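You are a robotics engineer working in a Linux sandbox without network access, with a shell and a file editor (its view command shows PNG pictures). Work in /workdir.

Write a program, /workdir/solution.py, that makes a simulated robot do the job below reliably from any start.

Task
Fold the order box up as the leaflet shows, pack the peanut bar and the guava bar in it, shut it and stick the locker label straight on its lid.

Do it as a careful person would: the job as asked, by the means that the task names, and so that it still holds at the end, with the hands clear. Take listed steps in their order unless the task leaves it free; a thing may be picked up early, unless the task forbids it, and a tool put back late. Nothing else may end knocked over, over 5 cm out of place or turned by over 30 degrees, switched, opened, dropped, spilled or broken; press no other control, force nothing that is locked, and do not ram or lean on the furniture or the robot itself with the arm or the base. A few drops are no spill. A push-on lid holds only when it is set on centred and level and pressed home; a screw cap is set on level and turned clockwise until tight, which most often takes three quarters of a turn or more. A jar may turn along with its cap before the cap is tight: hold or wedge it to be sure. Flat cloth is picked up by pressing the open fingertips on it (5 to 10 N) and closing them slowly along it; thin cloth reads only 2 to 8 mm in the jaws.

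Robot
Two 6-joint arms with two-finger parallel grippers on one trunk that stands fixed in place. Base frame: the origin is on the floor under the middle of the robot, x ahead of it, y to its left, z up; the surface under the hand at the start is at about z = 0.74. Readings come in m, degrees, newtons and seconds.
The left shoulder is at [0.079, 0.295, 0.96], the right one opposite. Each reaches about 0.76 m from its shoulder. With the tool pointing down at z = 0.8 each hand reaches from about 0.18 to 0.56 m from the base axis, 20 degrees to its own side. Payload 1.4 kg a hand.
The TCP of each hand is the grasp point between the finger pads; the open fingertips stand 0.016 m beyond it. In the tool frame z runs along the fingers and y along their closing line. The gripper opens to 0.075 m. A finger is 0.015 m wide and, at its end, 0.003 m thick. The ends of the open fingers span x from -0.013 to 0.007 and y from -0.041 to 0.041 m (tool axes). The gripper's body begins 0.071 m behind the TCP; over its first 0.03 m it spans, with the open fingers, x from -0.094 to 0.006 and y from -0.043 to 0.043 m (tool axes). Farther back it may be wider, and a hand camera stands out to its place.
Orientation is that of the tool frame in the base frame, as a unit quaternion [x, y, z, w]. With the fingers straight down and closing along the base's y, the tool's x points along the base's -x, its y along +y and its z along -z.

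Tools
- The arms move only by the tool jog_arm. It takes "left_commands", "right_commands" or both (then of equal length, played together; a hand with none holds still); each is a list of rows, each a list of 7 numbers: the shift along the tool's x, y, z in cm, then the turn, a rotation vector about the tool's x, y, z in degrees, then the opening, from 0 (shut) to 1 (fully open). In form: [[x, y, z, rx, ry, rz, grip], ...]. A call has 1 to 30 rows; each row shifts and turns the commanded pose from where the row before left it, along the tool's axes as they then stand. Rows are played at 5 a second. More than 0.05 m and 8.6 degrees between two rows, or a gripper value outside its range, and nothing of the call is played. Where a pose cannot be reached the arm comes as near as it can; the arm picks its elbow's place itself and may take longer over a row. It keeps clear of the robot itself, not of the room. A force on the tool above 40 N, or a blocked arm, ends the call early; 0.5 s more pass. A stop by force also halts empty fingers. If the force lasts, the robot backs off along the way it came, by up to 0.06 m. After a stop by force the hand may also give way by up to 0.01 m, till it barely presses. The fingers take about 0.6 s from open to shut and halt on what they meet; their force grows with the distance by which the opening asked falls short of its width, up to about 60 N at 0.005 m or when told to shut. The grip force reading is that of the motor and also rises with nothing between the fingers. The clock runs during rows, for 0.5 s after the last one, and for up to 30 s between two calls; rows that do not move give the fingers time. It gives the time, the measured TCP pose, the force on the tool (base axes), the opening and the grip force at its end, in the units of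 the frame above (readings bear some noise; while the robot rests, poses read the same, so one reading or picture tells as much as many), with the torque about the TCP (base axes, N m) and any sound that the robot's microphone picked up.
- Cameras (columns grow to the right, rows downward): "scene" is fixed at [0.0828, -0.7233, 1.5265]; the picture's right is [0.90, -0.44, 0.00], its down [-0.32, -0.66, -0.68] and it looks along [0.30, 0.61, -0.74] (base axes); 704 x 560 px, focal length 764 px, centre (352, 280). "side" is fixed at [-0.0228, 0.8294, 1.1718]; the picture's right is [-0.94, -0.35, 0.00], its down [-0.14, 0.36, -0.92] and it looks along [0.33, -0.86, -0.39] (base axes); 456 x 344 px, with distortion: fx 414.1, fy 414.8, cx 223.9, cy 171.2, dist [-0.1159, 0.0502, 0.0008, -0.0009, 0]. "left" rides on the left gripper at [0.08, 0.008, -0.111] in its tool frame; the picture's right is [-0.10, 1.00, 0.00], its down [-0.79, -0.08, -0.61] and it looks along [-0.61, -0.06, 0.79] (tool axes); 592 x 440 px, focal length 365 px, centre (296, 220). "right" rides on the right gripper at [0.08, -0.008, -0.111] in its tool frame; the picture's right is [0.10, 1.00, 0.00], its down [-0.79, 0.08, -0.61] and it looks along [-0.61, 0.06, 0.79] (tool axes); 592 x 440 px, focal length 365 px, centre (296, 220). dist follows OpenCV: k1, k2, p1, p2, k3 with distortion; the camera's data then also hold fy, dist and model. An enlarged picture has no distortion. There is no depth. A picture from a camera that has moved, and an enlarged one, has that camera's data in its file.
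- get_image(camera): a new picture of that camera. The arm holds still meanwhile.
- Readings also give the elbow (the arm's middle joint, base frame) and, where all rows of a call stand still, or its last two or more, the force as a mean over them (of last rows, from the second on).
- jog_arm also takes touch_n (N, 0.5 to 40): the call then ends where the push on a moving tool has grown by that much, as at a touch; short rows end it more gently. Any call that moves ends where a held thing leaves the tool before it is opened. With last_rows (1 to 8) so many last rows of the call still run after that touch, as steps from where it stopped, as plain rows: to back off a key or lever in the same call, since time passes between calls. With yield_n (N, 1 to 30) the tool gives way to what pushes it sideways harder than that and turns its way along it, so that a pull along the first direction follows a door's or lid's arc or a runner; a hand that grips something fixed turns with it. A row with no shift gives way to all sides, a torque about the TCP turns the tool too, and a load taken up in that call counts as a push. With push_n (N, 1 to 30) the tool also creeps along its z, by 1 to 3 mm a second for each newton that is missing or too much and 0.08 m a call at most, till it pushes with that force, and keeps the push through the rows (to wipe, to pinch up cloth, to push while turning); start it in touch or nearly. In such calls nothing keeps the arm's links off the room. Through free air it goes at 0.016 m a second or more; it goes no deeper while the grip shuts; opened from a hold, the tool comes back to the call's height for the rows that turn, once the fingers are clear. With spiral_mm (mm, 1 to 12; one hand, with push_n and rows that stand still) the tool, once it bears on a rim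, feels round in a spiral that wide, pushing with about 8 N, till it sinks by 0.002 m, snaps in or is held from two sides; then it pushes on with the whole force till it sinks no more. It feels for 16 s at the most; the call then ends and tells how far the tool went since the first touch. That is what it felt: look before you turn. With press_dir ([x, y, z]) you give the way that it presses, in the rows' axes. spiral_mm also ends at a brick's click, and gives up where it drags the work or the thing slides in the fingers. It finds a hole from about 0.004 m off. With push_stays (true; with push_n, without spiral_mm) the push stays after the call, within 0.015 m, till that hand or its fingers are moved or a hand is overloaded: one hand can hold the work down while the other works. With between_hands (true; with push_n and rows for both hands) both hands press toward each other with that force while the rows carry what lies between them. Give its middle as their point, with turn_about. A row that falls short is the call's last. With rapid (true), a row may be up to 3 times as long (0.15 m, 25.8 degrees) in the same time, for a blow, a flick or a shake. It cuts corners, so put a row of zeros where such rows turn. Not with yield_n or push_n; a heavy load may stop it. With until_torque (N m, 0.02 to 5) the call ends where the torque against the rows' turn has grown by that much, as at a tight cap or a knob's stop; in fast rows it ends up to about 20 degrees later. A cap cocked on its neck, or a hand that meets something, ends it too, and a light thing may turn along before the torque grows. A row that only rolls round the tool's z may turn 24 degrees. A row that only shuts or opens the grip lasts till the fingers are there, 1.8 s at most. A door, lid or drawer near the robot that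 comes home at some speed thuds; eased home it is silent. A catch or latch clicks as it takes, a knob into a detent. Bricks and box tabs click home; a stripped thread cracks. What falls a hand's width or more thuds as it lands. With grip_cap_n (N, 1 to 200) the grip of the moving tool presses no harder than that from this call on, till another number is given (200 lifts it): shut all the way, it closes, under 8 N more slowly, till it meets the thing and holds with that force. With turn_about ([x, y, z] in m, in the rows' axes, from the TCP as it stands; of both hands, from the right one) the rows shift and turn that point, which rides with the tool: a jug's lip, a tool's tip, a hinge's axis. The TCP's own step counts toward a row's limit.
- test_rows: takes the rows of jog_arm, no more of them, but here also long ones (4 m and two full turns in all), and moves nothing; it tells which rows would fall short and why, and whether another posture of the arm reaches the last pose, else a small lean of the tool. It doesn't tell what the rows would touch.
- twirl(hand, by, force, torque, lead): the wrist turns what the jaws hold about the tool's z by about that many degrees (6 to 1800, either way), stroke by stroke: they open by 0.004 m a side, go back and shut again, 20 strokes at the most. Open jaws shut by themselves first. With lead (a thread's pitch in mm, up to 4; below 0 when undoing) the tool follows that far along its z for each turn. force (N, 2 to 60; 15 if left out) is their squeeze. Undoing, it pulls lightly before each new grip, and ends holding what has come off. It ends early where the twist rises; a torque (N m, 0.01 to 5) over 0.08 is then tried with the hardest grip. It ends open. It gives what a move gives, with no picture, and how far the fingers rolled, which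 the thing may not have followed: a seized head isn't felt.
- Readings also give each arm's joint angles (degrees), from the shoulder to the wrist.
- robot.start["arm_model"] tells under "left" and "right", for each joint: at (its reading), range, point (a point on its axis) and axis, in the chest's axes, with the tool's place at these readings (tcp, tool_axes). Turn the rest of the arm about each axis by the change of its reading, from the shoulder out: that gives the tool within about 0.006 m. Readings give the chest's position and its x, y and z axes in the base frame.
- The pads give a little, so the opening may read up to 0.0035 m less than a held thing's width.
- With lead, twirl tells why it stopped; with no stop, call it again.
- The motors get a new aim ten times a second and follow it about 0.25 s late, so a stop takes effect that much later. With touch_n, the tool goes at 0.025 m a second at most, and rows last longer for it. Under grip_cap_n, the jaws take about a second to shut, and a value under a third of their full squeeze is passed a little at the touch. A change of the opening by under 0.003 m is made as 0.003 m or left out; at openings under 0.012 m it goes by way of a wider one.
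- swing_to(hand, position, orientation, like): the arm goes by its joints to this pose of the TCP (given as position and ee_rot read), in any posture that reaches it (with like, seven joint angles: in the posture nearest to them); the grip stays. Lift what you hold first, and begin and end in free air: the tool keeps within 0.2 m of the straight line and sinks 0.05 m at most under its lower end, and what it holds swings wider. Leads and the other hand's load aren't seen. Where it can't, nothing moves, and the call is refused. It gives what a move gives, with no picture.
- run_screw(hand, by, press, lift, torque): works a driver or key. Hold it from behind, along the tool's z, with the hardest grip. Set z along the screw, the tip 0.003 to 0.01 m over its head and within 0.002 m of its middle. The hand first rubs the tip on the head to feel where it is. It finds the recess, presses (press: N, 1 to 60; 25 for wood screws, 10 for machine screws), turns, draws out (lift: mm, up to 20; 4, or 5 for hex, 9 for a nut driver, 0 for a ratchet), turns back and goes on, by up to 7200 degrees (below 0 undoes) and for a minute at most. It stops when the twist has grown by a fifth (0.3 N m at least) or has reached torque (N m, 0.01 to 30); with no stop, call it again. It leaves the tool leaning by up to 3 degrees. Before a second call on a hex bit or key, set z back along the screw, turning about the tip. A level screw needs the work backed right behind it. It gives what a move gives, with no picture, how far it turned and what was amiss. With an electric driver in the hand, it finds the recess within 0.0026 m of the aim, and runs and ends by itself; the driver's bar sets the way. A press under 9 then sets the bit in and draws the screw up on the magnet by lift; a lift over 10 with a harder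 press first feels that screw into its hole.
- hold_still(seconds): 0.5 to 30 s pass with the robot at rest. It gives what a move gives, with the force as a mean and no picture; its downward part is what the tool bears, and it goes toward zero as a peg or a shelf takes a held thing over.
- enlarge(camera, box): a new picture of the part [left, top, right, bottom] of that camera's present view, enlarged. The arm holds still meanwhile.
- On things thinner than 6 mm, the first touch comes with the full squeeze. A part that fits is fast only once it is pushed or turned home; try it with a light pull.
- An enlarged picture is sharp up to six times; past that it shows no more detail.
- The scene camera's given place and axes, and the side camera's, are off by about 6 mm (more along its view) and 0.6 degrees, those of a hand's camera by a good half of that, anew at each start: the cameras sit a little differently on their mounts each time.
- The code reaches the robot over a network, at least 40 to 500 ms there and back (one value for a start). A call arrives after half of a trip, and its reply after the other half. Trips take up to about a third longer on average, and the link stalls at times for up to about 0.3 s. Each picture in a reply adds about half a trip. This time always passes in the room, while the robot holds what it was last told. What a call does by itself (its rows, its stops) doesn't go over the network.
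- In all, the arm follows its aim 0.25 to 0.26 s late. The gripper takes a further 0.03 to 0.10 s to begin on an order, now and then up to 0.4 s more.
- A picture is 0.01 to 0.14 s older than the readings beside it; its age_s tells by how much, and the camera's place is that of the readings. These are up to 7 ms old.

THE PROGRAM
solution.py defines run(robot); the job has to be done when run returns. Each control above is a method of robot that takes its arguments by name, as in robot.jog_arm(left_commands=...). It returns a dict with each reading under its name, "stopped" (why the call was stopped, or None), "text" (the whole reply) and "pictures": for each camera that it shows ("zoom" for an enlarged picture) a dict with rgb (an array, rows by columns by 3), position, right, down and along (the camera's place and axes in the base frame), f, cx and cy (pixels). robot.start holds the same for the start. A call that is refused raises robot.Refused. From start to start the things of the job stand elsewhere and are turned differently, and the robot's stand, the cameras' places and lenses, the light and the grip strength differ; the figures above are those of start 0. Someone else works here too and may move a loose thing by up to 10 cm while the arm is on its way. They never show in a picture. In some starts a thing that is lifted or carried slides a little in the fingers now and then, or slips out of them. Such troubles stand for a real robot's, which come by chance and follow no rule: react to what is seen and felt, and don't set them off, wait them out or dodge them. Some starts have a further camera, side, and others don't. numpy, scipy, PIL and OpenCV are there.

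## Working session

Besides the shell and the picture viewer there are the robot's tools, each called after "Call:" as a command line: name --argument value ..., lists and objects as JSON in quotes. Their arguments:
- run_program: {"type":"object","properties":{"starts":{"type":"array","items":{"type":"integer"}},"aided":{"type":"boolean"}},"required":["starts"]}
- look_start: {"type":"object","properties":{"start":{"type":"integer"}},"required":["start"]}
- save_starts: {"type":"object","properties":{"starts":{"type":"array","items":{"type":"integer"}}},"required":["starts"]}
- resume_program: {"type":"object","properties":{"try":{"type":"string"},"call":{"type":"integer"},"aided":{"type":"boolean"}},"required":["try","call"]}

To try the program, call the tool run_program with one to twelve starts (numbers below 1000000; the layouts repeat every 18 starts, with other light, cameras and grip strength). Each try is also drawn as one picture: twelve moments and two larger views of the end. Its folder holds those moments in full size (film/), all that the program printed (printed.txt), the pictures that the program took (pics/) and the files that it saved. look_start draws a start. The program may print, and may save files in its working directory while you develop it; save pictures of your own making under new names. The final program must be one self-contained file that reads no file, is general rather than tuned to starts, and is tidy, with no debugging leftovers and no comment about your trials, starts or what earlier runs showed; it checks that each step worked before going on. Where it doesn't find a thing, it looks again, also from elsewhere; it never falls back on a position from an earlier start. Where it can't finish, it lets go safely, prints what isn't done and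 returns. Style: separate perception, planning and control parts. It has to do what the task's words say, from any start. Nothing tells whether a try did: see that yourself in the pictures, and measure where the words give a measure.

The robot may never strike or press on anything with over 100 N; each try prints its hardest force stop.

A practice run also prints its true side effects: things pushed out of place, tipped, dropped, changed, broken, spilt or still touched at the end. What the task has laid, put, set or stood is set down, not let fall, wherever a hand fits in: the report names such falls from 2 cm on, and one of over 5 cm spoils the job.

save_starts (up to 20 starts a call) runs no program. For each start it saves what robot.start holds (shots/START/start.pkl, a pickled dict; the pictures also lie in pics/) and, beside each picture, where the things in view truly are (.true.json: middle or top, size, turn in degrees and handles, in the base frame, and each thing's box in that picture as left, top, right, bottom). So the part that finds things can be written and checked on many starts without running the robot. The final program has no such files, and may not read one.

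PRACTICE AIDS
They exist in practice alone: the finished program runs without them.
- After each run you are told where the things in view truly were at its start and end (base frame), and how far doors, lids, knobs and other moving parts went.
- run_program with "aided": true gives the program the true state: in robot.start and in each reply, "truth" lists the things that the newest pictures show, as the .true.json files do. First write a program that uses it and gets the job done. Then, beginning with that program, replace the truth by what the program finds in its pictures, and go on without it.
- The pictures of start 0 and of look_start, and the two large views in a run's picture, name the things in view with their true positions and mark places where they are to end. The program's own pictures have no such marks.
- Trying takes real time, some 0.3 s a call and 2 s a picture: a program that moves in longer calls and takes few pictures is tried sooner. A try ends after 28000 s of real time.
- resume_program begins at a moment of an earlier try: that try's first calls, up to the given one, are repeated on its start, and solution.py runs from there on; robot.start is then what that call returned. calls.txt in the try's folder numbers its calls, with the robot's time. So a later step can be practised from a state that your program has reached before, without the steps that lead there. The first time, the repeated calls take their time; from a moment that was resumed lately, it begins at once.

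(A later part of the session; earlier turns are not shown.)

```bash
cd /workdir && cat src/d_plan.py src/e_ctl.py
```

```text
# ==============================================================================================
# PLANNING: the room that arms and things take up, and the choice among ways to make a move
# ==============================================================================================

class Failure(Exception):
    """A step that didn't work or can't be made."""


def chain_of_balls(a, b, count):
    return np.linspace(a, b, count) / 1000


FINGER_BALLS = np.vstack([chain_of_balls((3, 1.5, 12, 3), (0, 3, -10, 6), 3),
                          chain_of_balls((-3, 1.5, 12, 3), (-17, 3, -11, 6), 3),
                          chain_of_balls((-2, 5, -22, 8), (-7, 12, -52, 13), 3),
                          chain_of_balls((-22, 5, -23, 8), (-42, 10, -52, 13), 3),
                          chain_of_balls((-25, 12, -54, 13), (-80, 8, -62, 12), 3)])
HAND_BALLS = np.vstack([chain_of_balls((x, -30, -77, 17), (x, 30, -77, 17), 3) for x in (-80, -44, -9)]
                       + [chain_of_balls((-44, 0, -105, 32), (-44, 0, -180, 32), 4),
                          chain_of_balls((-80, 0, -100, 15), (-80, 0, -100, 15), 1),
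                          chain_of_balls((0, 0, -122, 9), (65, 0, -122, 9), 5)])
CAMERA_BALL = np.array([0.088, 0.009, -0.122, 0.019])
LINK_BALLS = {3: np.vstack([chain_of_balls((74, 0, 58, 34), (74, 0, 76, 34), 2),
                            chain_of_balls((7, 0, 0, 50), (52, 0, 70, 32), 3)]),
              2: chain_of_balls((58, 0, 59, 36), (247, 0, 64, 46), 6),
              1: chain_of_balls((0, 0, 140, 45), (-10, 0, 305, 80), 4)}
FINGERS = 2 * len(FINGER_BALLS)  # the first balls of an arm cover its fingers,
FINGER_ENDS = 12  # and the first of those the fingers' ends
HAND = FINGERS + len(HAND_BALLS) + 1


def arm_balls(chain, q, opening):
    """The middles and radii of balls that cover an arm, for any number of postures."""
    frames = chain.frames(q)
    mirror = np.tile([[1, 1, 1, 1], [1, -1, 1, 1]], (len(FINGER_BALLS), 1))
    hand = np.vstack([np.repeat(FINGER_BALLS, 2, axis=0) * mirror, HAND_BALLS, CAMERA_BALL * [1, SIGN[chain.side], 1, 1]])
    spread = np.zeros((HAND, 3))
    spread[:FINGERS, 1] = mirror[:, 1] / 2
    middles = [apply(frames[-1] @ TIP_TO_TCP, hand[:, :3] + np.asarray(opening)[..., None, None] * spread)]
    middles += [apply(frames[link], balls[:, :3]) for link, balls in LINK_BALLS.items()]
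    radii = np.concatenate([hand[:, 3]] + [balls[:, 3] for balls in LINK_BALLS.values()])
    return np.concatenate(middles, axis=-2).astype(np.float32), radii.astype(np.float32)


def ball_gaps(a, b):
    """For each posture in a, the least room between its balls and any of those in b."""
    here, there = a[0].reshape(-1, 3), b[0].reshape(-1, 3)
    squares = (here ** 2).sum(1)[:, None] + (there ** 2).sum(1) - 2 * here @ there.T
    room = (np.sqrt(np.abs(squares)) - np.resize(b[1], len(there))).min(axis=1)
    return (room.reshape(a[0].shape[:-1]) - a[1]).min(axis=-1)


@dataclass
class Block:
    frame: np.ndarray
    half: np.ndarray
    berth: float = 0.025  # the room that an arm should leave to it
    weight: float = 4.0

    def gaps(self, balls):
        local = np.abs(apply(inv(self.frame).astype(np.float32), balls[0])) - np.float32(self.half)
        x, y, z = np.moveaxis(local, -1, 0)
        outside = np.sqrt(np.maximum(x, 0) ** 2 + np.maximum(y, 0) ** 2 + np.maximum(z, 0) ** 2)
        return outside + np.minimum(np.maximum(np.maximum(x, y), z), 0) - balls[1]


SHELF = Block(pose(p=(0.03, 0.0, 0.794)), np.array([0.12, 0.49, 0.1]), 0.03, 6.0)  # both arms stand on it
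SHOULDERS = {side: Block(pose(p=ARM_BASE[side] + [0.01, 0, -0.01]), np.array([0.05, 0.05, 0.06]), 0.03, 6.0)
             for side in SIDES}
ARM_BERTH = 0.035
LEAST_ROOM = 0.008  # nearer to itself than this, the robot cuts a move short


def panel_block(name, frame):
    outline = PANELS[name].outline
    low, high = outline.min(axis=0), outline.max(axis=0)
    if name.endswith("wing"):
        low = low + [0.015, 0, 0]
    weight = {"ear": 0.7, "tuck": 1.0, "wing": 4.0}.get(name.split()[-1], 1.5)
    return Block(frame @ pose(p=(low + high) / 2), (high - low) / 2 + [0, 0, CARD / 2], 0.012, weight)


def crowding(room, berth):
    return np.maximum(0, 1 - room / berth) ** 2


@dataclass
class Step:
    """A waypoint of the fingertips."""
    tip: np.ndarray
    opening: float = 0.0
    push: np.ndarray = field(default_factory=lambda: np.zeros(3))  # the force that they exert there
    angles: dict = field(default_factory=dict)  # the creases that have moved by then
    pace: float = 0.008  # the way covered in one row
    exact: bool = False  # whether the arm is trimmed onto this step before it goes on
    dwell: float = 0.0  # the seconds for which it then waits, so that a crease sets
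    tracked: bool = False  # whether what the load takes from this step is made up in the next


@dataclass
class Move:
    side: str
    steps: list
    cost: float = 0.0
    note: object = None


class Planner:
    def __init__(self, world, arms):
        self.world, self.arms = world, arms
        self.random = np.random.default_rng(0)

    def obstacles(self, angles):
        world = self.world
        blocks = dict(world.blocks(), shelf=SHELF)
        if world.box is not None:
            frames = panel_frames({**world.angles, **angles}, world.box)
            blocks.update({name: panel_block(name, frame) for name, frame in frames.items()})
        return blocks

    def gaps(self, balls, angles, touched):
        """The room that each posture leaves to each obstacle. Fingers may meet the touched ones,
        and their ends may come close to whatever lies flat."""
        gaps = {"table": (balls[0][..., FINGER_ENDS:, 2] - balls[1][FINGER_ENDS:]).min(axis=-1) - self.world.table}
        blocks = {"table": Block(np.eye(4), np.zeros(3), 0.012)}
        for name, block in self.obstacles(angles).items():
            flat = block.frame[2, 3] + np.abs(block.frame[2, :3]) @ block.half < self.world.table + 0.006
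            if not flat:
                blocks[name] = block
                gaps[name] = block.gaps(balls)[..., FINGER_ENDS if touched is None else FINGERS * (name in touched):].min(axis=-1)
        return gaps, blocks

    def as_read(self, side, q, pushes=None):
        """The joint angles that the robot reads in true postures, or that it is asked for to push there."""
        lead = 0.0 if pushes is None else np.einsum("...i,...ij", pushes, AS_BUILT[side].give(q))
        return q - self.arms[side].model.offsets + lead

    def own_room(self, side, q, openings, pushes=None):
        """The room between each posture and the robot's stand, as the robot itself reckons it."""
        balls = arm_balls(AS_BUILT[side], self.as_read(side, q, pushes), openings)
        return np.minimum(SHELF.gaps(balls).min(axis=-1), SHOULDERS[side].gaps(balls)[..., :HAND].min(axis=-1))

    def costs(self, side, tips, openings, pushes, angles, touched):
        """How cramped each row of tip poses is, apart from the other arm; and its joint angles."""
        chain = self.arms[side].chain
        q = chain.inverse(tips)
        margin = np.minimum(joint_margin(self.as_read(side, q)), joint_margin(self.as_read(side, q, pushes)) + 3).min(axis=1)
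        steady = np.nan_to_num(np.abs(np.diff(q, axis=1, prepend=q[:, :1]))).max(axis=(1, 2)) < 120
        able = np.flatnonzero((margin > 0) & steady)
        costs = np.full(len(tips), np.inf)
        if len(able):
            openings = np.broadcast_to(openings, q.shape[:2])[able]
            middles, radii = arm_balls(chain, q[able], openings)
            worst = {}
            for i, moved in enumerate(angles):
                gaps, blocks = self.gaps((middles[:, i], radii), moved, touched)
                for name, block in blocks.items():
                    worst[name] = np.maximum(worst.get(name, 0), block.weight * crowding(gaps[name], block.berth))
            own = self.own_room(side, q[able], openings, pushes[able]).min(axis=1)
            total = sum(worst.values()) + 1.5 * crowding(margin[able], 12.0) + 6 * crowding(own, 0.025)
            costs[able] = np.where(own > LEAST_ROOM, total, np.inf)
        return costs, q

    def ranked(self, moves, touched):
        """The moves that can be made, cheapest first, each with its joint angles."""
        found = []
        for side in SIDES:
            own = [move for move in moves if move.side == side]
            if own:
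                tips = np.array([[step.tip for step in move.steps] for move in own])
                openings = np.array([[step.opening for step in move.steps] for move in own])
                pushes = np.array([[step.push for step in move.steps] for move in own])
                costs, q = self.costs(side, tips, openings, pushes, [step.angles for step in own[0].steps], touched)
                found += [(replace(m, cost=m.cost + c), j) for m, c, j in zip(own, costs, q) if np.isfinite(c)]
        if not found:
            raise Failure("no arm reaches there")
        return sorted(found, key=lambda entry: entry[0].cost)

    def between_arms(self, side, q, openings, other_q, other_openings, pushes=None, other_pushes=None):
        """The cost of each posture of one arm beside all the given postures of the other."""
        other = OTHER[side]
        true = ball_gaps(arm_balls(self.arms[side].chain, q, openings),
                         arm_balls(self.arms[other].chain, other_q, other_openings))
        read = ball_gaps(arm_balls(AS_BUILT[side], self.as_read(side, q), openings),
                         arm_balls(AS_BUILT[other], self.as_read(other, other_q), other_openings))
        if pushes is not None:
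            read = np.minimum(read, ball_gaps(arm_balls(AS_BUILT[side], self.as_read(side, q, pushes), openings),
                                              arm_balls(AS_BUILT[other], self.as_read(other, other_q, other_pushes), other_openings)))
        return 6 * crowding(np.minimum(true, read), ARM_BERTH) + 20 * (read < LEAST_ROOM)

    def best(self, moves, touched):
        return self.ranked(moves, touched)[0][0]

    def best_with_hold(self, moves, touched, holds):
        """The best move together with a way for the other hand to hold the box down meanwhile."""
        ranked, best = self.ranked(moves, touched), None
        for side in SIDES:
            own = [entry for entry in ranked if entry[0].side == side][:25]
            options = [hold for hold in holds if hold.side != side]
            if not own or not options or own[0][0].cost > ranked[0][0].cost + 3:
                continue
            states = [{}] + [step.angles for step in own[0][0].steps if step.angles]
            tips = np.array([hold.steps[-1].tip for hold in options])
            spans = np.array([hold.steps[-1].opening for hold in options])
            pushes = np.array([[hold.steps[-1].push] for hold in options])
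            costs, q = self.costs(OTHER[side], np.repeat(tips[:, None], len(states), axis=1), spans[:, None], pushes, states, None)
            costs += [hold.cost for hold in options]
            fair = np.argsort(costs)[:min(150, np.isfinite(costs).sum())]
            for move, joints in own:
                if not len(fair) or (best and move.cost + costs[fair[0]] >= best[0]):
                    break
                twist = np.max([np.abs(np.cross(s.tip[:3, 3] - tips[fair, :3, 3], s.push)[:, 2]) for s in move.steps], 0)
                total = move.cost + costs[fair] + (twist / (0.35 + 3 * spans[fair])) ** 4 + self.between_arms(
                    OTHER[side], q[fair, 0], spans[fair], joints, np.array([step.opening for step in move.steps]),
                    options[0].steps[-1].push, np.array([step.push for step in move.steps]))
                if best is None or total.min() < best[0]:
                    best = (total.min(), move, options[fair[total.argmin()]])
        if best is None:
            raise Failure("the box can't be held there")
        return replace(best[1], cost=best[0]), best[2]

    def way(self, side, goal, opening, load=None):
        """Tip poses that lead through free air from where the arm is aimed to the goal."""
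        arm, other = self.arms[side], self.arms[OTHER[side]]
        ends = arm.chain.inverse(np.array([arm.aim, goal]))
        if np.isnan(ends).any():
            raise Failure("out of the arm's reach")
        s = np.linspace(0, 1, 25)[:, None]
        bends = np.hstack([6.75 * s * (1 - s) ** 2, 6.75 * s ** 2 * (1 - s)])
        straight = arm.chain.forward(ends[0] + s * (ends[1] - ends[0]))
        length = np.linalg.norm(np.diff(straight[:, :3, 3], axis=0), axis=1).sum()
        best, reach = (np.inf, np.zeros((2, 3)), None), min(0.06, 0.01 + length / 3)
        detours = np.array([[Z * a, Z * b] for a, b in ((0, 0), (1, 1), (2, 0.3), (0.3, 2), (2, 2))]) * reach * 0.6
        for _ in range(5):
            q = arm.chain.inverse(shifted(straight, bends @ detours))
            for detour, path in zip(detours, q):
                cost = 4 * np.linalg.norm(detour, axis=1).sum()
                if cost < best[0] and joint_margin(self.as_read(side, path[2:-2])).min() > -2:
                    cost += self._way_cost(side, path[1:-1], opening, other, load)
                    best = min(best, (cost, detour, path), key=lambda entry: entry[0])
            if best[0] - 4 * np.linalg.norm(best[1], axis=1).sum() < 0.4:
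                break
            detours = best[1] + reach * self.random.normal(size=(14, 2, 3)) * 0.7
        if best[2] is None:
            raise Failure("no free way for the arm")
        return best[2], best[0]

    def _way_cost(self, side, path, opening, other, load):
        chain = self.arms[side].chain
        balls = arm_balls(chain, path, opening)
        if load is not None:
            balls = (np.concatenate([balls[0], apply(chain.forward(path), load[:, :3])], axis=1),
                     np.concatenate([balls[1], load[:, 3]]))
        gaps, blocks = self.gaps(balls, {}, ())
        gaps["table"] = balls[0][..., 2].min(axis=-1) - self.world.table - 0.012
        costs = sum(2 * block.weight * crowding(gaps[name], block.berth + 0.006) for name, block in blocks.items())
        costs += 10 * crowding(self.own_room(side, path, opening), 0.03)
        return (costs + self.between_arms(side, path, opening, other.true_joints, other.opening)).sum() / 2
# ==============================================================================================
# CONTROL: the soft arms, aimed so that the fingertips go where they should
# ==============================================================================================

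BREAKAWAY = 0.15  # degrees of travel over which a joint's friction turns round


def trailing(side, q, slip):
    """The degrees by which each joint trails its command when it has last moved that way."""
    load = AS_BUILT[side].gravity_torque(q)
    band = [0.43, 0.27, 0.32, 0.85, 0.82, 0.68] + np.abs(load) * [0, 0.14, 0.14, 0.27, 0.49, 0]
    return band * slip + [-0.09, 0.07, -0.28, 0.22, -0.03, -0.01] + load * [0, -0.03, -0.01, -0.09, -0.34, 0]


def read_pose(reply, side):
    """Where the motors say that the fingertips are."""
    return pose(Rotation.from_quat(reply[side + "_ee_rot"]).as_matrix(), reply[side + "_position"]) @ TCP_TO_TIP


class Arm:
    def __init__(self, side, reply):
        self.side, self.built = side, AS_BUILT[side]
        self.model = ArmModel(side, inv(read_pose(reply, side)) @ camera_pose(reply["pictures"][side]))
        self.slip = np.zeros(6)  # the way in which each joint has last moved
        self.read(reply)
        self.aimed_opening = min(self.opening, WIDEST)
        self.restart(read_pose(reply, side))

    def read(self, reply):
        q = joints_from_reading(self.side, reply[self.side + "_joint angles"])
        J = self.built.jacobian(q, TCP_TO_TIP[2, 3])
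        finer = np.array(reply[self.side + "_position"]) - (self.built.forward(q) @ TIP_TO_TCP)[:3, 3]
        self.q = q + np.degrees(J.T @ np.linalg.solve(J @ J.T + 0.002 * np.eye(3), finer))
        self.opening = reply[self.side + "_opening"]

    def restart(self, command):
        self.command, self.slip, self.trim, self.push = command, np.zeros(6), np.zeros(6), np.zeros(3)
        self.aim, self.aimed_q = self.tip, self.q.copy()

    @property
    def chain(self):
        return self.model.chain

    @property
    def true_joints(self):
        return self.q + self.model.error(self.q, self.slip)

    @property
    def tip(self):
        return self.chain.forward(self.true_joints)

    def command_for(self, tip, push):
        """The pose to ask for so that, past friction and give, the tips get there with that force."""
        q = self.chain.inverse(tip)
        if np.isnan(q).any():
            raise Failure("out of the arm's reach")
        q = q - self.model.error(q, np.zeros(6))
        self.slip = np.clip(self.slip + (q - self.aimed_q) / BREAKAWAY, -1, 1)
        self.aim, self.aimed_q, self.push = tip, q, push
        lead = trailing(self.side, q, self.slip) - self.model.play * self.slip + self.trim
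        return self.built.forward(np.clip(q + lead + push @ self.built.give(q), JOINT_LOW - 3, JOINT_HIGH + 3))

    def make_up(self, share, most=4.0):
        """Trims the command by a share of what the joints lack, up to so many newtons' worth."""
        miss = share * (self.aimed_q - self.q - self.model.play * self.slip)
        slip = np.clip(self.slip + miss / BREAKAWAY, -1, 1)
        trim, self.slip = self.trim + miss - (slip - self.slip) * BREAKAWAY, slip
        force = np.linalg.lstsq(self.built.give(self.q).T, trim, rcond=None)[0]
        self.trim = trim / max(1.0, np.linalg.norm(force) / most)

    def exerted(self):
        """The force of the fingertips, judged by how far the joints trail their commands."""
        lag = self.built.inverse(self.command) - self.q - trailing(self.side, self.q, self.slip)
        return np.linalg.lstsq(self.built.give(self.q).T, lag, rcond=None)[0]


class Body:
    """Both arms and the cameras."""

    def __init__(self, robot):
        self.robot = robot
        self.arms = {side: Arm(side, robot.start) for side in SIDES}
        self.heard = ""

    def call(self, name, **arguments):
        reply = getattr(self.robot, name)(**arguments)
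        if "left_position" in reply:
            for arm in self.arms.values():
                arm.read(reply)
            self.heard += reply["text"]
        return reply

    def follow(self, **steps):
        """Leads one hand, or both together, through their steps."""
        now = {side: Step(self.arms[side].aim, self.arms[side].aimed_opening, self.arms[side].push) for side in steps}
        course = []
        for goals in zip(*steps.values()):
            goals = dict(zip(steps, goals))
            count = 1
            for side, goal in goals.items():
                distance, angle = gap(now[side].tip, goal.tip)
                change = np.linalg.norm((goal.push - now[side].push) * [1, 1, 0.25])
                count = max(count, *np.ceil([distance / goal.pace, angle / 7, change / 1.5,
                                             abs(goal.opening - now[side].opening) / 0.025]).astype(int))
            course += [{side: Step(blend(now[side].tip, goal.tip, s), (1 - s) * now[side].opening + s * goal.opening,
                                   (1 - s) * now[side].push + s * goal.push) for side, goal in goals.items()}
                       for s in np.arange(1, count + 1) / count]
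            now = goals
        while course:
            course = course[self._play(course):]

    def _rows(self, goals):
        """The rows that take each hand on to its goal."""
        ends = {side: (self.arms[side].command, self.arms[side].command_for(goal.tip, goal.push))
                for side, goal in goals.items()}
        count = max(int(max(distance / 0.048, angle / 8.3)) + 1 for distance, angle in (gap(*e) for e in ends.values()))
        rows = [{} for _ in range(count)]
        for side, (start, end) in ends.items():
            arm = self.arms[side]
            arm.aimed_opening = float(np.clip(goals[side].opening, 0, WIDEST))
            for i, row in enumerate(rows):
                command = blend(start, end, (i + 1) / count)
                change, arm.command = TCP_TO_TIP @ inv(arm.command) @ command @ TIP_TO_TCP, command
                row[side] = [*(100 * change[:3, 3]).tolist(), *np.degrees(log_rot(change[:3, :3])).tolist(),
                             arm.aimed_opening / WIDEST]
        return rows

    def _play(self, course):
        """Plays as much of the course as one call takes and tells how many of its goals that was."""
        rows, reached = [], []
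        while len(rows) < 26 and len(set(reached)) < len(course):
            more = self._rows(course[len(set(reached))])
            rows, reached = rows + more, reached + [len(set(reached)) + 1] * len(more)
        reply = self.call("jog_arm", **{side + "_commands": [row[side] for row in rows] for side in course[0]})
        if not reply["stopped"] and "out of reach" not in reply["text"]:
            return reached[-1]
        for side in course[0]:
            self._regain(side, reply)
        parted = re.search(r"row (\d+).*left the tool", reply["stopped"] or "")
        if not parted:
            raise Failure("a move ended early: %s" % (reply["stopped"] or "out of reach"))
        return reached[min(int(parted[1]), len(rows)) - 1]

    def _regain(self, side, reply):
        """After a move that was cut short, makes the commanded pose known again."""
        arm, here = self.arms[side], read_pose(reply, side)
        try:
            self.call("swing_to", hand=side, position=(here @ TIP_TO_TCP)[:3, 3].tolist(), like=joints_to_reading(side, arm.q),
                      orientation=Rotation.from_matrix(here[:3, :3]).as_quat().tolist())
        except self.robot.Refused:
            pass
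        arm.restart(here)

    def squeeze(self, side, force=200.0, opening=0.0, rows=4):
        """Shuts the fingers to this opening, with no more than this force from now on."""
        self.arms[side].aimed_opening = opening
        self.call("jog_arm", grip_cap_n=force, **{side + "_commands": [[0.0] * 6 + [opening / WIDEST]] * rows})

    def settle(self, side, tolerance=0.002, tries=2):
        """In free air, trims the command until the tips are at their aim."""
        arm = self.arms[side]
        for _ in range(tries):
            if np.linalg.norm((arm.tip - arm.aim)[:3, 3] * [1, 1, 0.4]) < tolerance:
                break
            arm.make_up(0.6)
            self.follow(**{side: [Step(arm.aim, arm.aimed_opening)] * 2})
        arm.trim = np.zeros(6)
```

```bash
cd /workdir && cat src/f0_hands.py src/f2_moves.py
```

```text
DOWN = np.diag([-1.0, 1.0, -1.0])


def hand(heading, lean=(0.0, 0.0)):
    """A hand's orientation: its body lies toward the heading from its fingers, and its wrist
    leans by so many degrees toward x and y."""
    return rotvec(np.radians([-lean[1], lean[0], 0.0])) @ rot(Z, heading) @ DOWN


def leans(*sizes, count=8):
    return [size * np.array([cos(a), sin(a)]) for size in sizes for a in np.arange(count if size else 1) * 360 / count]


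def standing(R, point, opening=0.0):
    """The tip pose above a point at which the lowest corner of the fingers is at its height."""
    return pose(R, point + Z * (max(-0.006 * R[2, 0], 0.006 * R[2, 0]) + (opening / 2 + 0.003) * abs(R[2, 1])))


class Hands:
    """Planned moves of the two hands."""

    HOLD_FORCE = 20.0

    def __init__(self, body, world):
        self.body, self.world, self.arms = body, world, body.arms
        self.planner = Planner(world, body.arms)
        self.holding = None
        self.gripping = None

    def travel(self, side, goal, opening=None, load=None):
        arm = self.arms[side]
        opening = arm.aimed_opening if opening is None else opening
        joints, _ = self.planner.way(side, goal, max(opening, arm.opening), load)
        tips = arm.chain.forward(joints)
        progress = np.r_[0, np.cumsum([max(d / 0.03, a / 6.5) for d, a in map(gap, tips[:-1], tips[1:])])]
        count = int(progress[-1]) + 2
        marks = np.r_[np.arange(1, count - 1), count - 1.3, count - 1] / (count - 1) * progress[-1]
        joints = np.array([np.interp(marks, progress, column) for column in joints.T]).T
        openings = np.interp(marks, [0, progress[-1] * 0.8 + 1e-9], [arm.aimed_opening, opening])
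        arm.trim = np.zeros(6)
        self.body.follow(**{side: [Step(tip, o, pace=0.04) for tip, o in zip(arm.chain.forward(joints), openings)]})

    def park(self, side):
        goal = pose(hand(0), (0.30, SIGN[side] * 0.38, 0.93))
        if gap(self.arms[side].aim, goal)[0] > 0.01:
            self.travel(side, goal)

    def holds(self, spots):
        """Ways to press the box down at any of the spots (box frame, mm). A spot that also has a
        direction is pressed with open fingers that stand apart that way."""
        box, options = self.world.box, []
        for spot in spots:
            point = apply(box, np.array(spot[:3]) * MM)
            if len(spot) == 3:
                opening, hands = 0.0, [hand(*way) for way in product(range(-150, 180, 30), leans(0, 20, 35))]
            else:
                opening, hands = 0.06, [box[:3, :3] @ rot(Z, spot[3] + turn) @ hand(0, (lean, 0))
                                        for turn, lean in product((90, -90), range(-40, 41, 10))]
            for R in hands:
                tip = standing(R, point, opening)
                steps = [Step(shifted(tip, 0.04 * Z), opening), Step(shifted(tip, 0.004 * Z), opening),
                         Step(tip, opening, pace=0.003), Step(tip, opening, -self.HOLD_FORCE * Z)]
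                options += [Move(side, steps, 1.3 * (1 - R[2, 2] ** 2), spot) for side in SIDES]
        if self.holding and self.holding.note in spots:
            options.append(replace(self.holding, cost=-0.3))
        return options

    def make_room(self, move):
        """Parks the other arm if the move would come near it."""
        arm, other = self.arms[move.side], self.arms[OTHER[move.side]]
        q = arm.chain.inverse(np.array([step.tip for step in move.steps]))
        q = np.vstack([np.linspace(arm.true_joints, q[0], 5)[1:], q])
        if ball_gaps(arm_balls(arm.chain, q, np.full(len(q), WIDEST)),
                     arm_balls(other.chain, other.true_joints, other.opening)).min() < 0.06:
            self.park(other.side)

    def take_hold(self, hold):
        if self.holding and self.holding.side == hold.side and self.holding.steps is hold.steps:
            return
        self.let_go()
        if not self.gripping:
            self.make_room(hold)
        self.travel(hold.side, hold.steps[0].tip, hold.steps[0].opening)
        self.body.follow(**{hold.side: hold.steps[1:]})
        self.holding = hold

    def let_go(self):
        if self.holding:
            hold, self.holding = self.holding, None
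            self.body.follow(**{hold.side: [hold.steps[-2], hold.steps[0]]})

    def prepare(self, moves, touched, spots):
        """Chooses among the moves, holds the box down for it and brings its hand to its start."""
        move, hold = self.planner.best_with_hold(moves, touched, self.holds(spots))
        self.take_hold(hold)
        self.travel(move.side, move.steps[0].tip, move.steps[0].opening)
        return move

    def lead(self, side, steps):
        arm, first = self.arms[side], 0
        for last, step in enumerate(steps):
            if step.exact or step.dwell or step.tracked or last == len(steps) - 1:
                stretch, first = steps[first:last + 1], last + 1
                arm.trim = arm.trim * stretch[0].tracked
                for part in [stretch] + [[step, step]] * bool(step.tracked and step.dwell):
                    self.body.follow(**{side: part}, **self._bracing(side, part))
                    if step.tracked:
                        arm.make_up(0.7)
            if step.exact:
                self.body.settle(side)
            if step.dwell:
                self.body.call("hold_still", seconds=step.dwell)

    def _bracing(self, side, steps):
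        """Steps for the holding hand, which takes up a part of the other's sideways push."""
        if not self.holding or self.holding.side == side:
            return {}
        held = self.holding.steps[-1]
        pushes = [step.push * [0.5, 0.5, 0] for step in steps]
        return {OTHER[side]: [replace(held, push=held.push - p / max(1, np.linalg.norm(p) / 6)) for p in pushes]}

    def perform(self, move):
        self.lead(move.side, move.steps[1:])
BAR = np.array([0.085, 0.052, 0.017])


def bar_grips(bar, hand_leans):
    """Ways to take a bar by its long sides: the tip pose in the bar's frame, and the steps up to the lift."""
    for side, turn, lean in product(SIDES, (0, 180), hand_leans):
        held = standing(hand(0, lean), np.array([-0.005, 0, -0.004]), 0.06)
        grasp = bar @ pose(rot(Z, turn)) @ held
        yield side, lean, held, [Step(shifted(grasp, 0.06 * Z), WIDEST), Step(shifted(grasp, 0.022 * Z), WIDEST, exact=True),
                                 Step(grasp, WIDEST, pace=0.005), Step(shifted(grasp, 0.02 * Z))]


def bar_packs(world, bar, across):
    """Ways to lay a bar from front to back in the tray, this many mm left of its middle. The hand
    leans toward the robot there, so that it clears the lid."""
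    moves = []
    for side, lean, held, steps in bar_grips(bar, [(-30, 0), (-36, 0)]):
        def laid(back, height, opening=0.0, inward=0.0, **more):
            place = np.array([back, across - np.sign(across) * inward, height + 10]) * MM
            return Step(world.box @ pose(p=place) @ held, opening, **more)

        steps = steps + [laid(-2, 80, inward=10), laid(-2, 66, inward=5, exact=True), laid(0, 8), laid(9, 4, pace=0.004),
                         laid(9, 0, push=-3 * Z, pace=0.003), laid(9, 0, 0.06), laid(2, 25, 0.06), laid(-6, 80, 0.06, 10)]
        moves.append(Move(side, steps, (lean[0] / 60) ** 2, lean))
    return moves


def bar_shifts(bar, goals):
    """Ways to put a bar down elsewhere on the table."""
    moves = []
    for side, lean, held, steps in bar_grips(bar, list(product((-30, -15, 0, 15), (0, -12, 12)))):
        for goal in goals:
            laid = goal @ held
            ending = [Step(shifted(laid, 0.025 * Z)), Step(laid, push=-3 * Z, pace=0.004), Step(laid, WIDEST),
                      Step(shifted(laid, 0.05 * Z), WIDEST)]
            moves.append(Move(side, steps + ending, (lean[0] / 40) ** 2 + (lean[1] / 10) ** 2, lean))
    return moves


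def front_hold(world, side):
    """Holds the tray by pinching its front wall."""
    R = world.box[:3, :3] @ hand(-SIGN[side] * 90, (0, SIGN[side] * 38))

    def at(height, opening, press=0.0, **more):
        return Step(pose(R, apply(world.box, np.array([-56.5, SIGN[side] * 38, height]) * MM)), opening * MM, -press * Z, **more)

    return Move(side, [at(85, 34), at(33, 34, exact=True), at(33, 0), at(33, 0, 12)])


# The left hand's heading and lean as it sweeps a wing from 0 to 165 degrees
WING_SWEEP = [(70, 8, 50), (60, -12, 45), (50, -28, 34), (45, -42, 22)]


def wing_folds(world, side, goal):
    name, mirror = side + " wing", SIGN[side]
    course, moves = there_and_back(world.angles[name], goal, 22), []
    states = [{name: angle, "lid": world.angles["lid"] + 8 * effort * cos(angle * 0.75)} for angle, effort, _ in course]
    frames = [world.frames(**state)[name] for state in states]
    for turn in (0, -20, 20):
        steps = []
        for (angle, effort, dwell), state, frame in zip(course, states, frames):
            heading, ahead, out = (np.interp(angle, np.linspace(0, 165, 4), column) for column in zip(*WING_SWEEP))
            tip = pose(world.box[:3, :3] @ hand(mirror * (heading + turn), (ahead, mirror * out)), apply(frame, [0.158, mirror * 0.117, 0]))
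            steps.append(Step(against(frame, name, tip, -frame[:3, 2])[0], 0.0, 2.8 * effort * frame[:3, 2], state,
                              dwell=dwell, tracked=effort == 1))
        first, last = (shifted(steps[i].tip, -0.015 * frames[i][:3, 2]) for i in (0, -1))
        clear = 0.04 * mirror * world.box[:3, 1] + 0.02 * Z
        steps = [Step(shifted(first, clear)), Step(first, exact=True)] + steps
        steps += [Step(tip, angles=steps[-1].angles) for tip in (last, shifted(last, clear))]
        moves.append(Move(side, steps, abs(turn) / 40, turn))
    return moves


def tuck_folds(world, goal):
    """Ways to pinch the tuck flap of the upright lid and bend it forward; the upper finger alone then
    presses it on, along the lid, so that the lid's own crease stays as it is."""
    leaning = {"lid": -3.0}
    upright, hinge, moves, start = Hinge(world, "tuck"), Hinge(world, "tuck", **leaning), [], world.angles["tuck"]
    for side, flip, slant, along in product(SIDES, (1, -1), (15, 30, 45), (0, 20, 40)):
        finger = OuterFinger(hinge, 53.4, -SIGN[side] * along, flip, -SIGN[side] * slant)

        def pressing(angle, force, **more):
            tilt, overlap, opening, back = (np.interp(angle, [100, goal], ends) for ends in ((16, 22), (19, 24), (20, 32), (0.1, 0.4)))
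            step = finger.under(angle, tilt, overlap, opening, pace=0.005, **more)
            return replace(step, push=force * (back * world.box[:3, 0] - Z))

        grip = Step(pose(astride(upright, start, flip, finger.slant), upright.point(finger.along, 39, start)))
        steps = [Step(drawn_back(grip.tip, 0.05), 0.04), Step(grip.tip, 0.04, exact=True), grip, grip]
        folds = carried(world, "tuck", grip, [{"tuck": a, **leaning} for a in span(start, 80, 21)[1:]])
        steps += [replace(step, push=-6.5 * sin(step.angles["tuck"]) * Z) for step in folds]
        steps += [pressing(105, 6), pressing(goal, 5.5, dwell=SETTING), pressing(95, 1.5), pressing(70, 0)]
        steps += [replace(steps[-1], tip=drawn_back(shifted(steps[-1].tip, 0.008 * Z), by)) for by in (0.0, 0.05)]
        moves.append(Move(side, steps, (slant / 60) ** 2, (flip, slant, along)))
    return moves


def lid_shuts(world):
    """Ways to shut the lid: one finger bends the tuck flap far in, the other closes on the lid behind
    it, and the two carry that wedge down until the flap is inside the front wall. The rear finger
    then presses the lid home."""
    moves, lid, tuck = [], max(world.angles["lid"], 0.0), world.angles["tuck"]
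    for side, slant in product(SIDES, (15, 25, 35)):
        def facing(lean):
            R = world.box[:3, :3] @ rot(Y, -lean) @ hand(-90 * SIGN[side], (0, slant * SIGN[side]))
            return R, SIGN[side] * R[:, 1]

        def on(name, beyond, state):
            frame = world.frames(**state)[name]
            return apply(frame, np.array([223.6 + beyond, SIGN[side] * 32, -1.5]) * MM), frame[:3, 2]

        def wedge(down, bent, spare, push=0.0, clear=0.0, **more):
            state = {"lid": down, "tuck": bent}
            R, rearward = facing(max(down - 38, 0))
            (front, _), (ridge, inward) = on("tuck", 30, state), on("lid", 0, state)
            opening = min((ridge - front) @ inward / (rearward @ inward) + spare * MM, WIDEST)
            return Step(pose(R, front + rearward * opening / 2 + clear * MM * Z), opening, -push * Z, state, 0.005, **more)

        def pressing(down, lean, push, clear=0.0, **more):
            state = {"lid": down, "tuck": 100.0}
            R, rearward = facing(lean)
            return Step(pose(R, on("lid", -32, state)[0] - 0.02 * rearward + clear * MM * Z), 0.04, -push * Z, state, 0.005, **more)

        steps = [wedge(lid, tuck, 30, clear=35), wedge(lid, tuck, 30, clear=15, exact=True)]
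        steps += [wedge(lid + 3, 85, 20, 2, tracked=True), wedge(lid + 8, 105, 10, 2.8, tracked=True)]
        steps += [wedge(down, np.interp(down, [20, 45], [108, 116]), 0, np.interp(down, [20, 60], [3, 1.8]), tracked=True)
                  for down in span(lid + 20, 75, 16)]
        steps += [pressing(76, 15, 2), pressing(78, -6, 2), pressing(90, -6, 3), pressing(91, -6, 10, dwell=SETTING),
                  pressing(90, -6, 0), pressing(90, -6, 0, 50)]
        moves.append(Move(side, steps, abs(slant - 25) / 30, slant))
    return moves
```

```bash
cd /workdir && cat src/f1_moves.py
```

```text
class Hinge:
    """A crease as it stands in the room. Angle 0 is in line with the parent panel."""

    def __init__(self, world, name, **moved):
        panel = PANELS[name]
        frame = world.frames(**moved).get(panel.parent, world.box)
        self.name, self.pivot = name, apply(frame, panel.pivot)
        self.axis, self.outward, self.up = (frame[:3, :3] @ d for d in (panel.axis, panel.outward, Z))
        self.moment = world.crease_strength * np.ptp(panel.outline @ panel.axis)

    def ray(self, angle):
        return cos(angle) * self.outward + sin(angle) * self.up

    def point(self, along, radius, angle, above=0.0):
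        return self.pivot + (along * self.axis + radius * self.ray(angle) + above * self.ray(angle + 90)) * MM

    def resistance(self, angle, radius):
        """The force with which the crease is bent on, at this angle and radius."""
        return self.moment / (radius * MM) * self.ray(angle + 90)

    def state(self, angle):
        """The creases with this one at the angle; under a tipped bottom the back wall stays flat."""
        return {self.name: angle, **({"back": angle} if self.name == "bottom" else {})}


def astride(hinge, angle, flip, slant=0.0):
    """A hand that points down a panel at this angle with a finger on either face, leaning by
    the slant along the crease. Flip tells which finger is on the upper face."""
    y, z = flip * hinge.ray(angle + 90), -cos(slant) * hinge.ray(angle) - sin(slant) * hinge.axis
    return np.column_stack([np.cross(y, z), y, z])


def drawn_back(tip, by):
    return tip @ pose(p=(0.0, 0.0, -by))


@dataclass
class OuterFinger:
    """An open hand over a panel's free edge that works it with the pad of its outer finger.
    The tilt is the hand's lean away from the crease; lengths are in mm."""
    hinge: Hinge
    width: float
    along: float
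    flip: int
    slant: float = 0.0

    def step(self, point, tilt, opening, **more):
        R = astride(self.hinge, 90 - tilt, self.flip, self.slant)
        return Step(shifted(standing(R, point), self.flip * R[:, 1] * opening * MM / 2), opening * MM, **more)

    def bite(self, angle, press=7.0):
        """The fingertip comes down beside the flat panel, bears against its cut edge and
        carries that up until the crease has given; it then lets the panel down again."""
        hinge = self.hinge

        def at(beyond, lifted=0.0, above=-2.0, **more):
            return self.step(hinge.point(self.along, self.width + beyond, lifted, above), 7, 55, **more)

        def carrying(lifted, effort, force=press):
            push = effort * hinge.resistance(lifted, self.width) - force * hinge.ray(lifted)
            return at(-1, lifted, push=push, angles=hinge.state(lifted), pace=0.007)

        return [at(8, above=30), at(8, above=8, exact=True), at(7, push=-2.5 * Z, pace=0.003),
                at(0, push=-1.5 * Z - 9 * hinge.outward), at(-1, push=-1.5 * Z - 9 * hinge.outward),
                at(-1, push=-1.5 * Z - press * hinge.outward),
                *(carrying(a, min(1.2, a / 12)) for a in span(3, angle, 11)),
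                carrying(angle / 2, 0.3, press / 2), carrying(angle / 3, 0, 0), at(10, angle / 3)]

    def under(self, angle, tilt, overlap, opening, effort=1.0, press=0.0, clear=0.0, **more):
        """The finger behind the panel at this angle, reaching past its edge by the overlap."""
        hinge, radius = self.hinge, self.width
        if angle < 90 - tilt:
            point = hinge.point(self.along, radius, angle, -1.5) - overlap * MM * hinge.ray(90 - tilt)
        else:
            radius -= overlap
            point = hinge.point(self.along, radius, angle, -1.5)
        push = effort * hinge.resistance(angle, radius) - press * hinge.ray(angle)
        return self.step(point + clear * MM * hinge.outward, tilt, opening, push=push, angles=hinge.state(angle), **more)


def carried(world, name, grip, states, pace=0.008):
    """The steps of a hand that pinches a panel while the creases go through these states."""
    held = inv(world.frames(**grip.angles)[name]) @ grip.tip
    return [Step(world.frames(**state)[name] @ held, 0.0, angles=state, pace=pace) for state in states]


def first_folds(world):
    """Ways to break both wall creases while the back wall is held down: the bottom is tipped up
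    by the front wall's edge, then the front wall is pinched and bent as the bottom goes down."""
    hinge, moves = Hinge(world, "bottom"), []
    for side, along, flip in product(SIDES, (-70, -50, -30, 30, 50, 70), (1, -1)):
        finger = OuterFinger(hinge, 171.8, along, flip)
        steps = finger.bite(34)
        steps += [finger.under(7, 10, 18, 55, 0, clear=10), finger.under(7, 10, 18, 55, 0, 3),
                  finger.under(20, 14, 18, 55, 0.5, 3), finger.under(35, 22, 20, 50, 1, 2),
                  finger.under(55, 35, 26, 30), finger.under(55, 35, 26, 3), finger.under(55, 35, 26, 0)]
        states = [{"bottom": tipped, "back": tipped, "front": bent}
                  for tipped, bent in ((55, 0), (68, 0), (55, 15), (35, 45), (15, 75), (15, 85), (25, 65), (35, 50))]
        folds = carried(world, "front", steps[-2], states)
        folds[1].dwell = folds[5].dwell = 5.0
        steps += folds
        moves.append(Move(side, steps, 0.0, (along, flip)))
    return moves


def finger_hull(opening=0.0):
    """Points along the edges of the two fingers, from the tip pose."""
    depth = np.arange(0, 66, 4.0)
    thick = np.interp(depth, [0, 25, 65], [3, 7, 24]) + opening / MM / 2
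    return MM * np.vstack([np.column_stack([x + 0 * depth, s * thick, -depth])
                           for x in (6, -6 - 0.73 * depth) for s in (1, -1)])


FINGER_END = finger_hull()[finger_hull()[:, 2] == 0]


def against(frame, name, tip, away, face=-1):
    """The tip pose, backed away just so far that shut fingers stay off the panel's lower (-1) or
    upper face; and the point of the blank at which they then touch it."""
    corners = cv2.convexHull(PANELS[name].outline[:, :2].astype(np.float32))[:, 0]
    edges = np.roll(corners, -1, axis=0) - corners
    inward = np.column_stack([-edges[:, 1], edges[:, 0]])
    shifts = np.outer(np.arange(0, 0.05, 0.001), away)
    hull = apply(inv(frame) @ tip, finger_hull()) + (shifts @ frame[:3, :3])[:, None]
    covered = (hull[..., :2] @ inward.T >= (corners * inward).sum(axis=1)).all(axis=-1)
    sunk = np.where(covered, CARD / 2 - face * hull[..., 2], -1.0)
    free = np.argmin(np.r_[sunk.max(axis=1)[:-1] > 0, False])
    last = max(free - 1, 0)
    return shifted(tip, shifts[free]), hull[last, sunk[last] > sunk[last].max() - 0.002].mean(axis=0)


def pushing(world, hinge, R, along, radius, angle, effort=1.0, clear=0.0, face=-1, **more):
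    """The step at which shut fingers bear on a panel at this angle, at about this radius."""
    away = face * hinge.ray(max(angle, 90) + 90)
    tip = standing(R, hinge.point(along, radius * min(1.0, 0.3 + angle / 100), angle))
    tip = against(world.frames(**hinge.state(angle))[hinge.name], hinge.name, tip, away, face)[0]
    return Step(shifted(tip, clear * MM * away), 0.0, -face * effort * hinge.resistance(angle, radius), hinge.state(angle), **more)


SETTING = 9.0  # seconds in which a crease that is held bent loses what it will of its spring
KEPT = 0.6  # the share of its angle that it keeps after that


def span(start, end, stride):
    return np.linspace(start, end, int(abs(end - start) / stride) + 2)


def there_and_back(start, goal, stride=20):
    """The angles through which a crease is bent and let back, and the share of its strength with which it resists."""
    out, home = span(start, goal, stride), span(goal, max(start, KEPT * goal - 8), 1.5 * stride)[1:]
    efforts = np.r_[np.minimum(1, (out - start) / max(12, 0.6 * start)), (home - home[-1]) / (goal - home[-1]) * 0.7]
    return list(zip(np.r_[out, home], efforts, np.r_[out == goal, 0 * home] * SETTING))


def front_wall_folds(world, goal):
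    hinge, moves, course = Hinge(world, "front"), [], there_and_back(world.angles["front"], goal)
    for heading, lean, along in product(range(-180, 180, 30), product((-12, -25), (-25, 0, 25)), (-40, 40)):
        R = world.box[:3, :3] @ hand(heading, lean)
        first, last = (pushing(world, hinge, R, along, 45, course[i][0], 0, 12) for i in (0, -1))
        steps = [Step(shifted(first.tip, 0.045 * Z)), first]
        steps += [pushing(world, hinge, R, along, 45, angle, effort, dwell=dwell) for angle, effort, dwell in course]
        steps += [last, replace(last, tip=shifted(last.tip, 0.04 * Z))]
        moves += [Move(side, steps, 0.0, (heading, lean, along)) for side in SIDES]
    return moves


def back_wall_folds(world, goal):
    """Ways to swing the back wall over by the lid, which is still stiff on it: shut fingers come
    from the side and get behind the tuck flap."""
    hinge, moves, course = Hinge(world, "back"), [], there_and_back(world.angles["back"], goal)
    states = [{"back": angle, "lid": world.angles["lid"] + 7 * effort} for angle, effort, _ in course]
    frames = [world.frames(**state)["tuck"] for state in states]
    for side, heading, ahead in product(SIDES, range(-150, 180, 30), (0, 15, 30)):
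        steps, cost = [], 0.0
        for (angle, effort, dwell), state, frame in zip(course, states, frames):
            lean = (-ahead * (1 - angle / 180), SIGN[side] * np.interp(angle, [30, 90, 140], [60, 50, 40]))
            tip = pose(world.box[:3, :3] @ hand(heading, lean), apply(frame, [0.245, SIGN[side] * 0.042, 0]))
            steps.append(Step(against(frame, "tuck", tip, -frame[:3, 2])[0], 0.0, effort * hinge.resistance(angle, 188),
                              state, 0.015, dwell=dwell))
            cost = max(cost, (gap(tip, steps[-1].tip)[0] / 0.03) ** 2)
        first, last = (shifted(steps[i].tip, -0.015 * frames[i][:3, 2]) for i in (0, -1))
        aside = 0.055 * SIGN[side] * world.box[:3, 1]
        steps = ([Step(shifted(first, aside + 0.02 * Z)), Step(shifted(first, 0.8 * aside)), Step(first)] + steps
                 + [Step(tip, angles=states[-1], pace=0.015) for tip in (last, shifted(last, aside))])
        moves.append(Move(side, steps, cost, (heading, ahead)))
    return moves


# The left hand's heading and lean as it sweeps an ear from 0 to 150 degrees, clear of lid and wing
EAR_SWEEPS = {"front": [(60, -12, 0), (45, -18, 0), (30, -20, 8), (15, -20, 16), (15, -20, 24), (15, -14, 24), (15, -12, 24)],
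              "back": [(0, -18, 48), (0, -26, 45), (0, -35, 35), (0, -35, 32), (-10, -32, 30), (-25, -32, 16), (-35, -32, 12)]}


def ear_folds(world, name, goal):
    """Ways to sweep an ear round its upright crease with shut fingers; at the back they pass under the wing."""
    side, wall, _ = name.split()
    rear, mirror = (1.0 if wall == "back" else -1.0), SIGN[side]
    course, moves = there_and_back(world.angles[name], goal, 22), []
    states = [{name: angle, wall: np.interp(angle, [0, 25, 90, 150], [world.angles[wall], 85, 82, 68])} for angle, _, _ in course]
    frames = [world.frames(**state)[name] for state in states]
    for turn, upright in product((0, -15, 15), (0, 8)):
        steps = []
        for (angle, effort, dwell), state, frame in zip(course, states, frames):
            heading, ahead, out = (np.interp(angle, np.linspace(0, 150, 7), column) for column in zip(*EAR_SWEEPS[wall]))
            R = world.box[:3, :3] @ hand(mirror * (heading + turn), (ahead + upright, mirror * out))
            point = apply(frame, [rear * 0.066, mirror * 0.09, 0]) + 0.038 * unit(mirror * frame[:3, 1] * [1, 1, 0])
            point[2] = world.table + 0.012
            tip = against(frame, name, standing(R, point), -unit(frame[:3, 2] * [1, 1, 0]))[0]
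            steps.append(Step(tip, 0.0, 1.3 * effort * frame[:3, 2], state, dwell=dwell))
        first, last = (shifted(steps[i].tip, -0.012 * frames[i][:3, 2] * [1, 1, 0]) for i in (0, -1))
        clear = 0.035 * (Z + mirror * world.box[:3, 1])
        steps = [Step(shifted(first, clear)), Step(first, exact=True)] + steps
        steps += [Step(tip, angles=steps[-1].angles) for tip in (last, shifted(last, clear))]
        moves.append(Move(side, steps, abs(turn) / 30 + upright / 16, (turn, upright)))
    return moves


def side_lifts(world, side):
    hinge = Hinge(world, side + " outer")
    moves = []
    for flip, slant in product((1, -1), (-15, 0, 15)):
        finger = OuterFinger(hinge, 121.8, 0.0, flip, slant)
        steps = finger.bite(11, 5.0)
        steps += [finger.step(hinge.point(0, 121.8 + beyond, 0, above), 25, 55, push=push, pace=0.004)
                  for beyond, above, push in ((10, 6, 0 * Z), (8, -2, -2 * Z), (-10, -2, -Z - 5 * hinge.outward), (-14, 5, -1 * hinge.outward))]
        steps += [finger.under(a, 30, 22, 55, e) for a, e in ((25, 1), (45, 1), (65, 1), (45, 0.5), (25, 0))]
        steps += [finger.under(25, 30, 22, 55, 0, clear=30)]
        moves.append(Move(side, steps + [replace(steps[-1], tip=shifted(steps[-1].tip, 0.03 * Z))], (slant / 10) ** 2, (flip, slant)))
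    return moves


def side_rolls(world, side):
    """Ways to stand an outer wall up with shut fingers and to roll its inner wall over with one of
    them, while the other comes down behind the outer wall; at last they pinch the two together."""
    outer, top, inner = (side + part for part in (" outer", " top", " inner"))
    hinge, moves = Hinge(world, outer), []
    for flip, ahead, along in product((1, -1), (0, 12, 24), (-10, 0)):
        def facing(tilt):
            return astride(hinge, 90 - tilt, flip, -SIGN[side] * ahead)

        def rising(angle, clear=0.0):
            away = -hinge.ray(angle + 90)
            tip = pose(facing(np.interp(angle, [15, 90], [45, 20])), hinge.point(SIGN[side] * along, 104, angle))
            tip = against(world.frames(**{outer: angle})[inner], inner, tip, unit(away + hinge.outward))[0]
            return Step(shifted(tip, clear * hinge.outward), 0.0, hinge.resistance(angle, 110) * (not clear), {outer: angle}, 0.012)

        def rolling(over, down, radius, backing, inward=0.0, **more):
            state = {outer: 90.0, top: over, inner: down}
            frame, R = world.frames(**state)[inner], facing(np.interp(over + down, [0, 100, 160], [20, 18, 0]))
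            pad = apply(frame, [along * MM, SIGN[side] * (158.1 + radius) * MM, -CARD / 2])
            pad = pad + 0.003 * max(cos(over + down), 0) * hinge.outward
            opening = max(0.0, backing * MM - (pad - hinge.pivot) @ hinge.outward) / abs(R[:, 1] @ hinge.outward)
            push = hinge.moment / (radius * MM) * frame[:3, 2]
            if inward:
                push = push * Z - inward * hinge.outward
            return Step(shifted(standing(R, pad), -flip * R[:, 1] * opening / 2), opening, push, state, 0.005, **more)

        def closing(height, opening, press):
            point = hinge.point(SIGN[side] * along, 2 - opening / 2, 0, height)
            return Step(standing(facing(0), point), opening * MM, -press * Z - 1.5 * hinge.outward,
                        {outer: 90.0, top: 90.0, inner: 100.0 - opening}, 0.005)

        start = max(world.angles[outer], 14)
        first = rising(start, 0.025)
        steps = [Step(shifted(first.tip, 0.03 * Z)), first] + [rising(angle) for angle in span(start, 92, 20)]
        steps += [rolling(20, 10, 36, -10), rolling(50, 10, 30, 10), rolling(85, 15, 26, 20), rolling(90, 30, 25, 2, 3, dwell=8.0)]
        steps += [closing(25, 38, 4), closing(1.5, 38, 4), closing(1.5, 28, 1), closing(1.5, 18, 0), closing(3, 10, 0)]
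        pinch = replace(steps[-1], opening=0.0, dwell=1.0)
        steps += [pinch, replace(steps[-1], opening=0.035), Step(shifted(pinch.tip, 0.06 * Z), 0.035)]
        moves.append(Move(side, steps, (ahead / 40) ** 2, (flip, ahead, along)))
    return moves


def wall_hold(world, side):
    """Holds the box by a side wall, or by the ends of both its ears: the fingers pinch them and slide
    down to the bottom, which also draws the front and back walls upright."""
    R = world.box[:3, :3] @ hand(0, (-26, 0))

    def at(height, opening, press=0.0, **more):
        return Step(standing(R, apply(world.box, np.array([4, SIGN[side] * 89.5, height]) * MM)), opening * MM, -press * Z, **more)

    return Move(side, [at(78, 30), at(20, 30, exact=True), at(20, 0), at(12, 0, 5, pace=0.002), at(1.5, 0, 8, pace=0.002), at(1.5, 0, 18)])


def top_press(world, side):
    R = world.box[:3, :3] @ hand(-90 * SIGN[side], (-10, 0))
    tip = standing(R, apply(world.box, [-0.012, SIGN[side] * 0.087, 0.0596]))
    above = Step(shifted(tip, 0.025 * Z))
    return Move(side, [above, Step(shifted(tip, 0.006 * Z), exact=True), Step(tip, pace=0.003), Step(tip, 0.0, -16 * Z, dwell=1.0), Step(tip), above])


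def slides(world, course, spots):
    """Ways to push the box along the table through these poses, with open fingers pressed on it."""
    moves, press = [], 6.0
    for side, spot, heading, lean in product(SIDES, spots, range(-150, 180, 30), (-30, -15, 0, 15, 30)):
        held = standing(rot(Z, heading) @ hand(0, (lean, 0)), np.array([*spot, 1.5]) * MM, 0.07)
        tips = [box @ held for box in [world.box] + course]
        drags = [0.35 * press * unit(b[:3, 3] - a[:3, 3]) for a, b in zip(tips, tips[1:])]
        steps = [Step(shifted(tips[0], 0.04 * Z), 0.07), Step(shifted(tips[0], 0.004 * Z), 0.07), Step(tips[0], 0.07, -press * Z, pace=0.003)]
        steps += [Step(tip, 0.07, drag - press * Z) for tip, drag in zip(tips[1:], drags)]
        steps += [Step(tips[-1], 0.07, -press * Z), Step(tips[-1], 0.07), Step(shifted(tips[-1], 0.04 * Z), 0.07)]
        moves.append(Move(side, steps, (lean / 30) ** 2, (spot, heading, lean)))
    return moves
```

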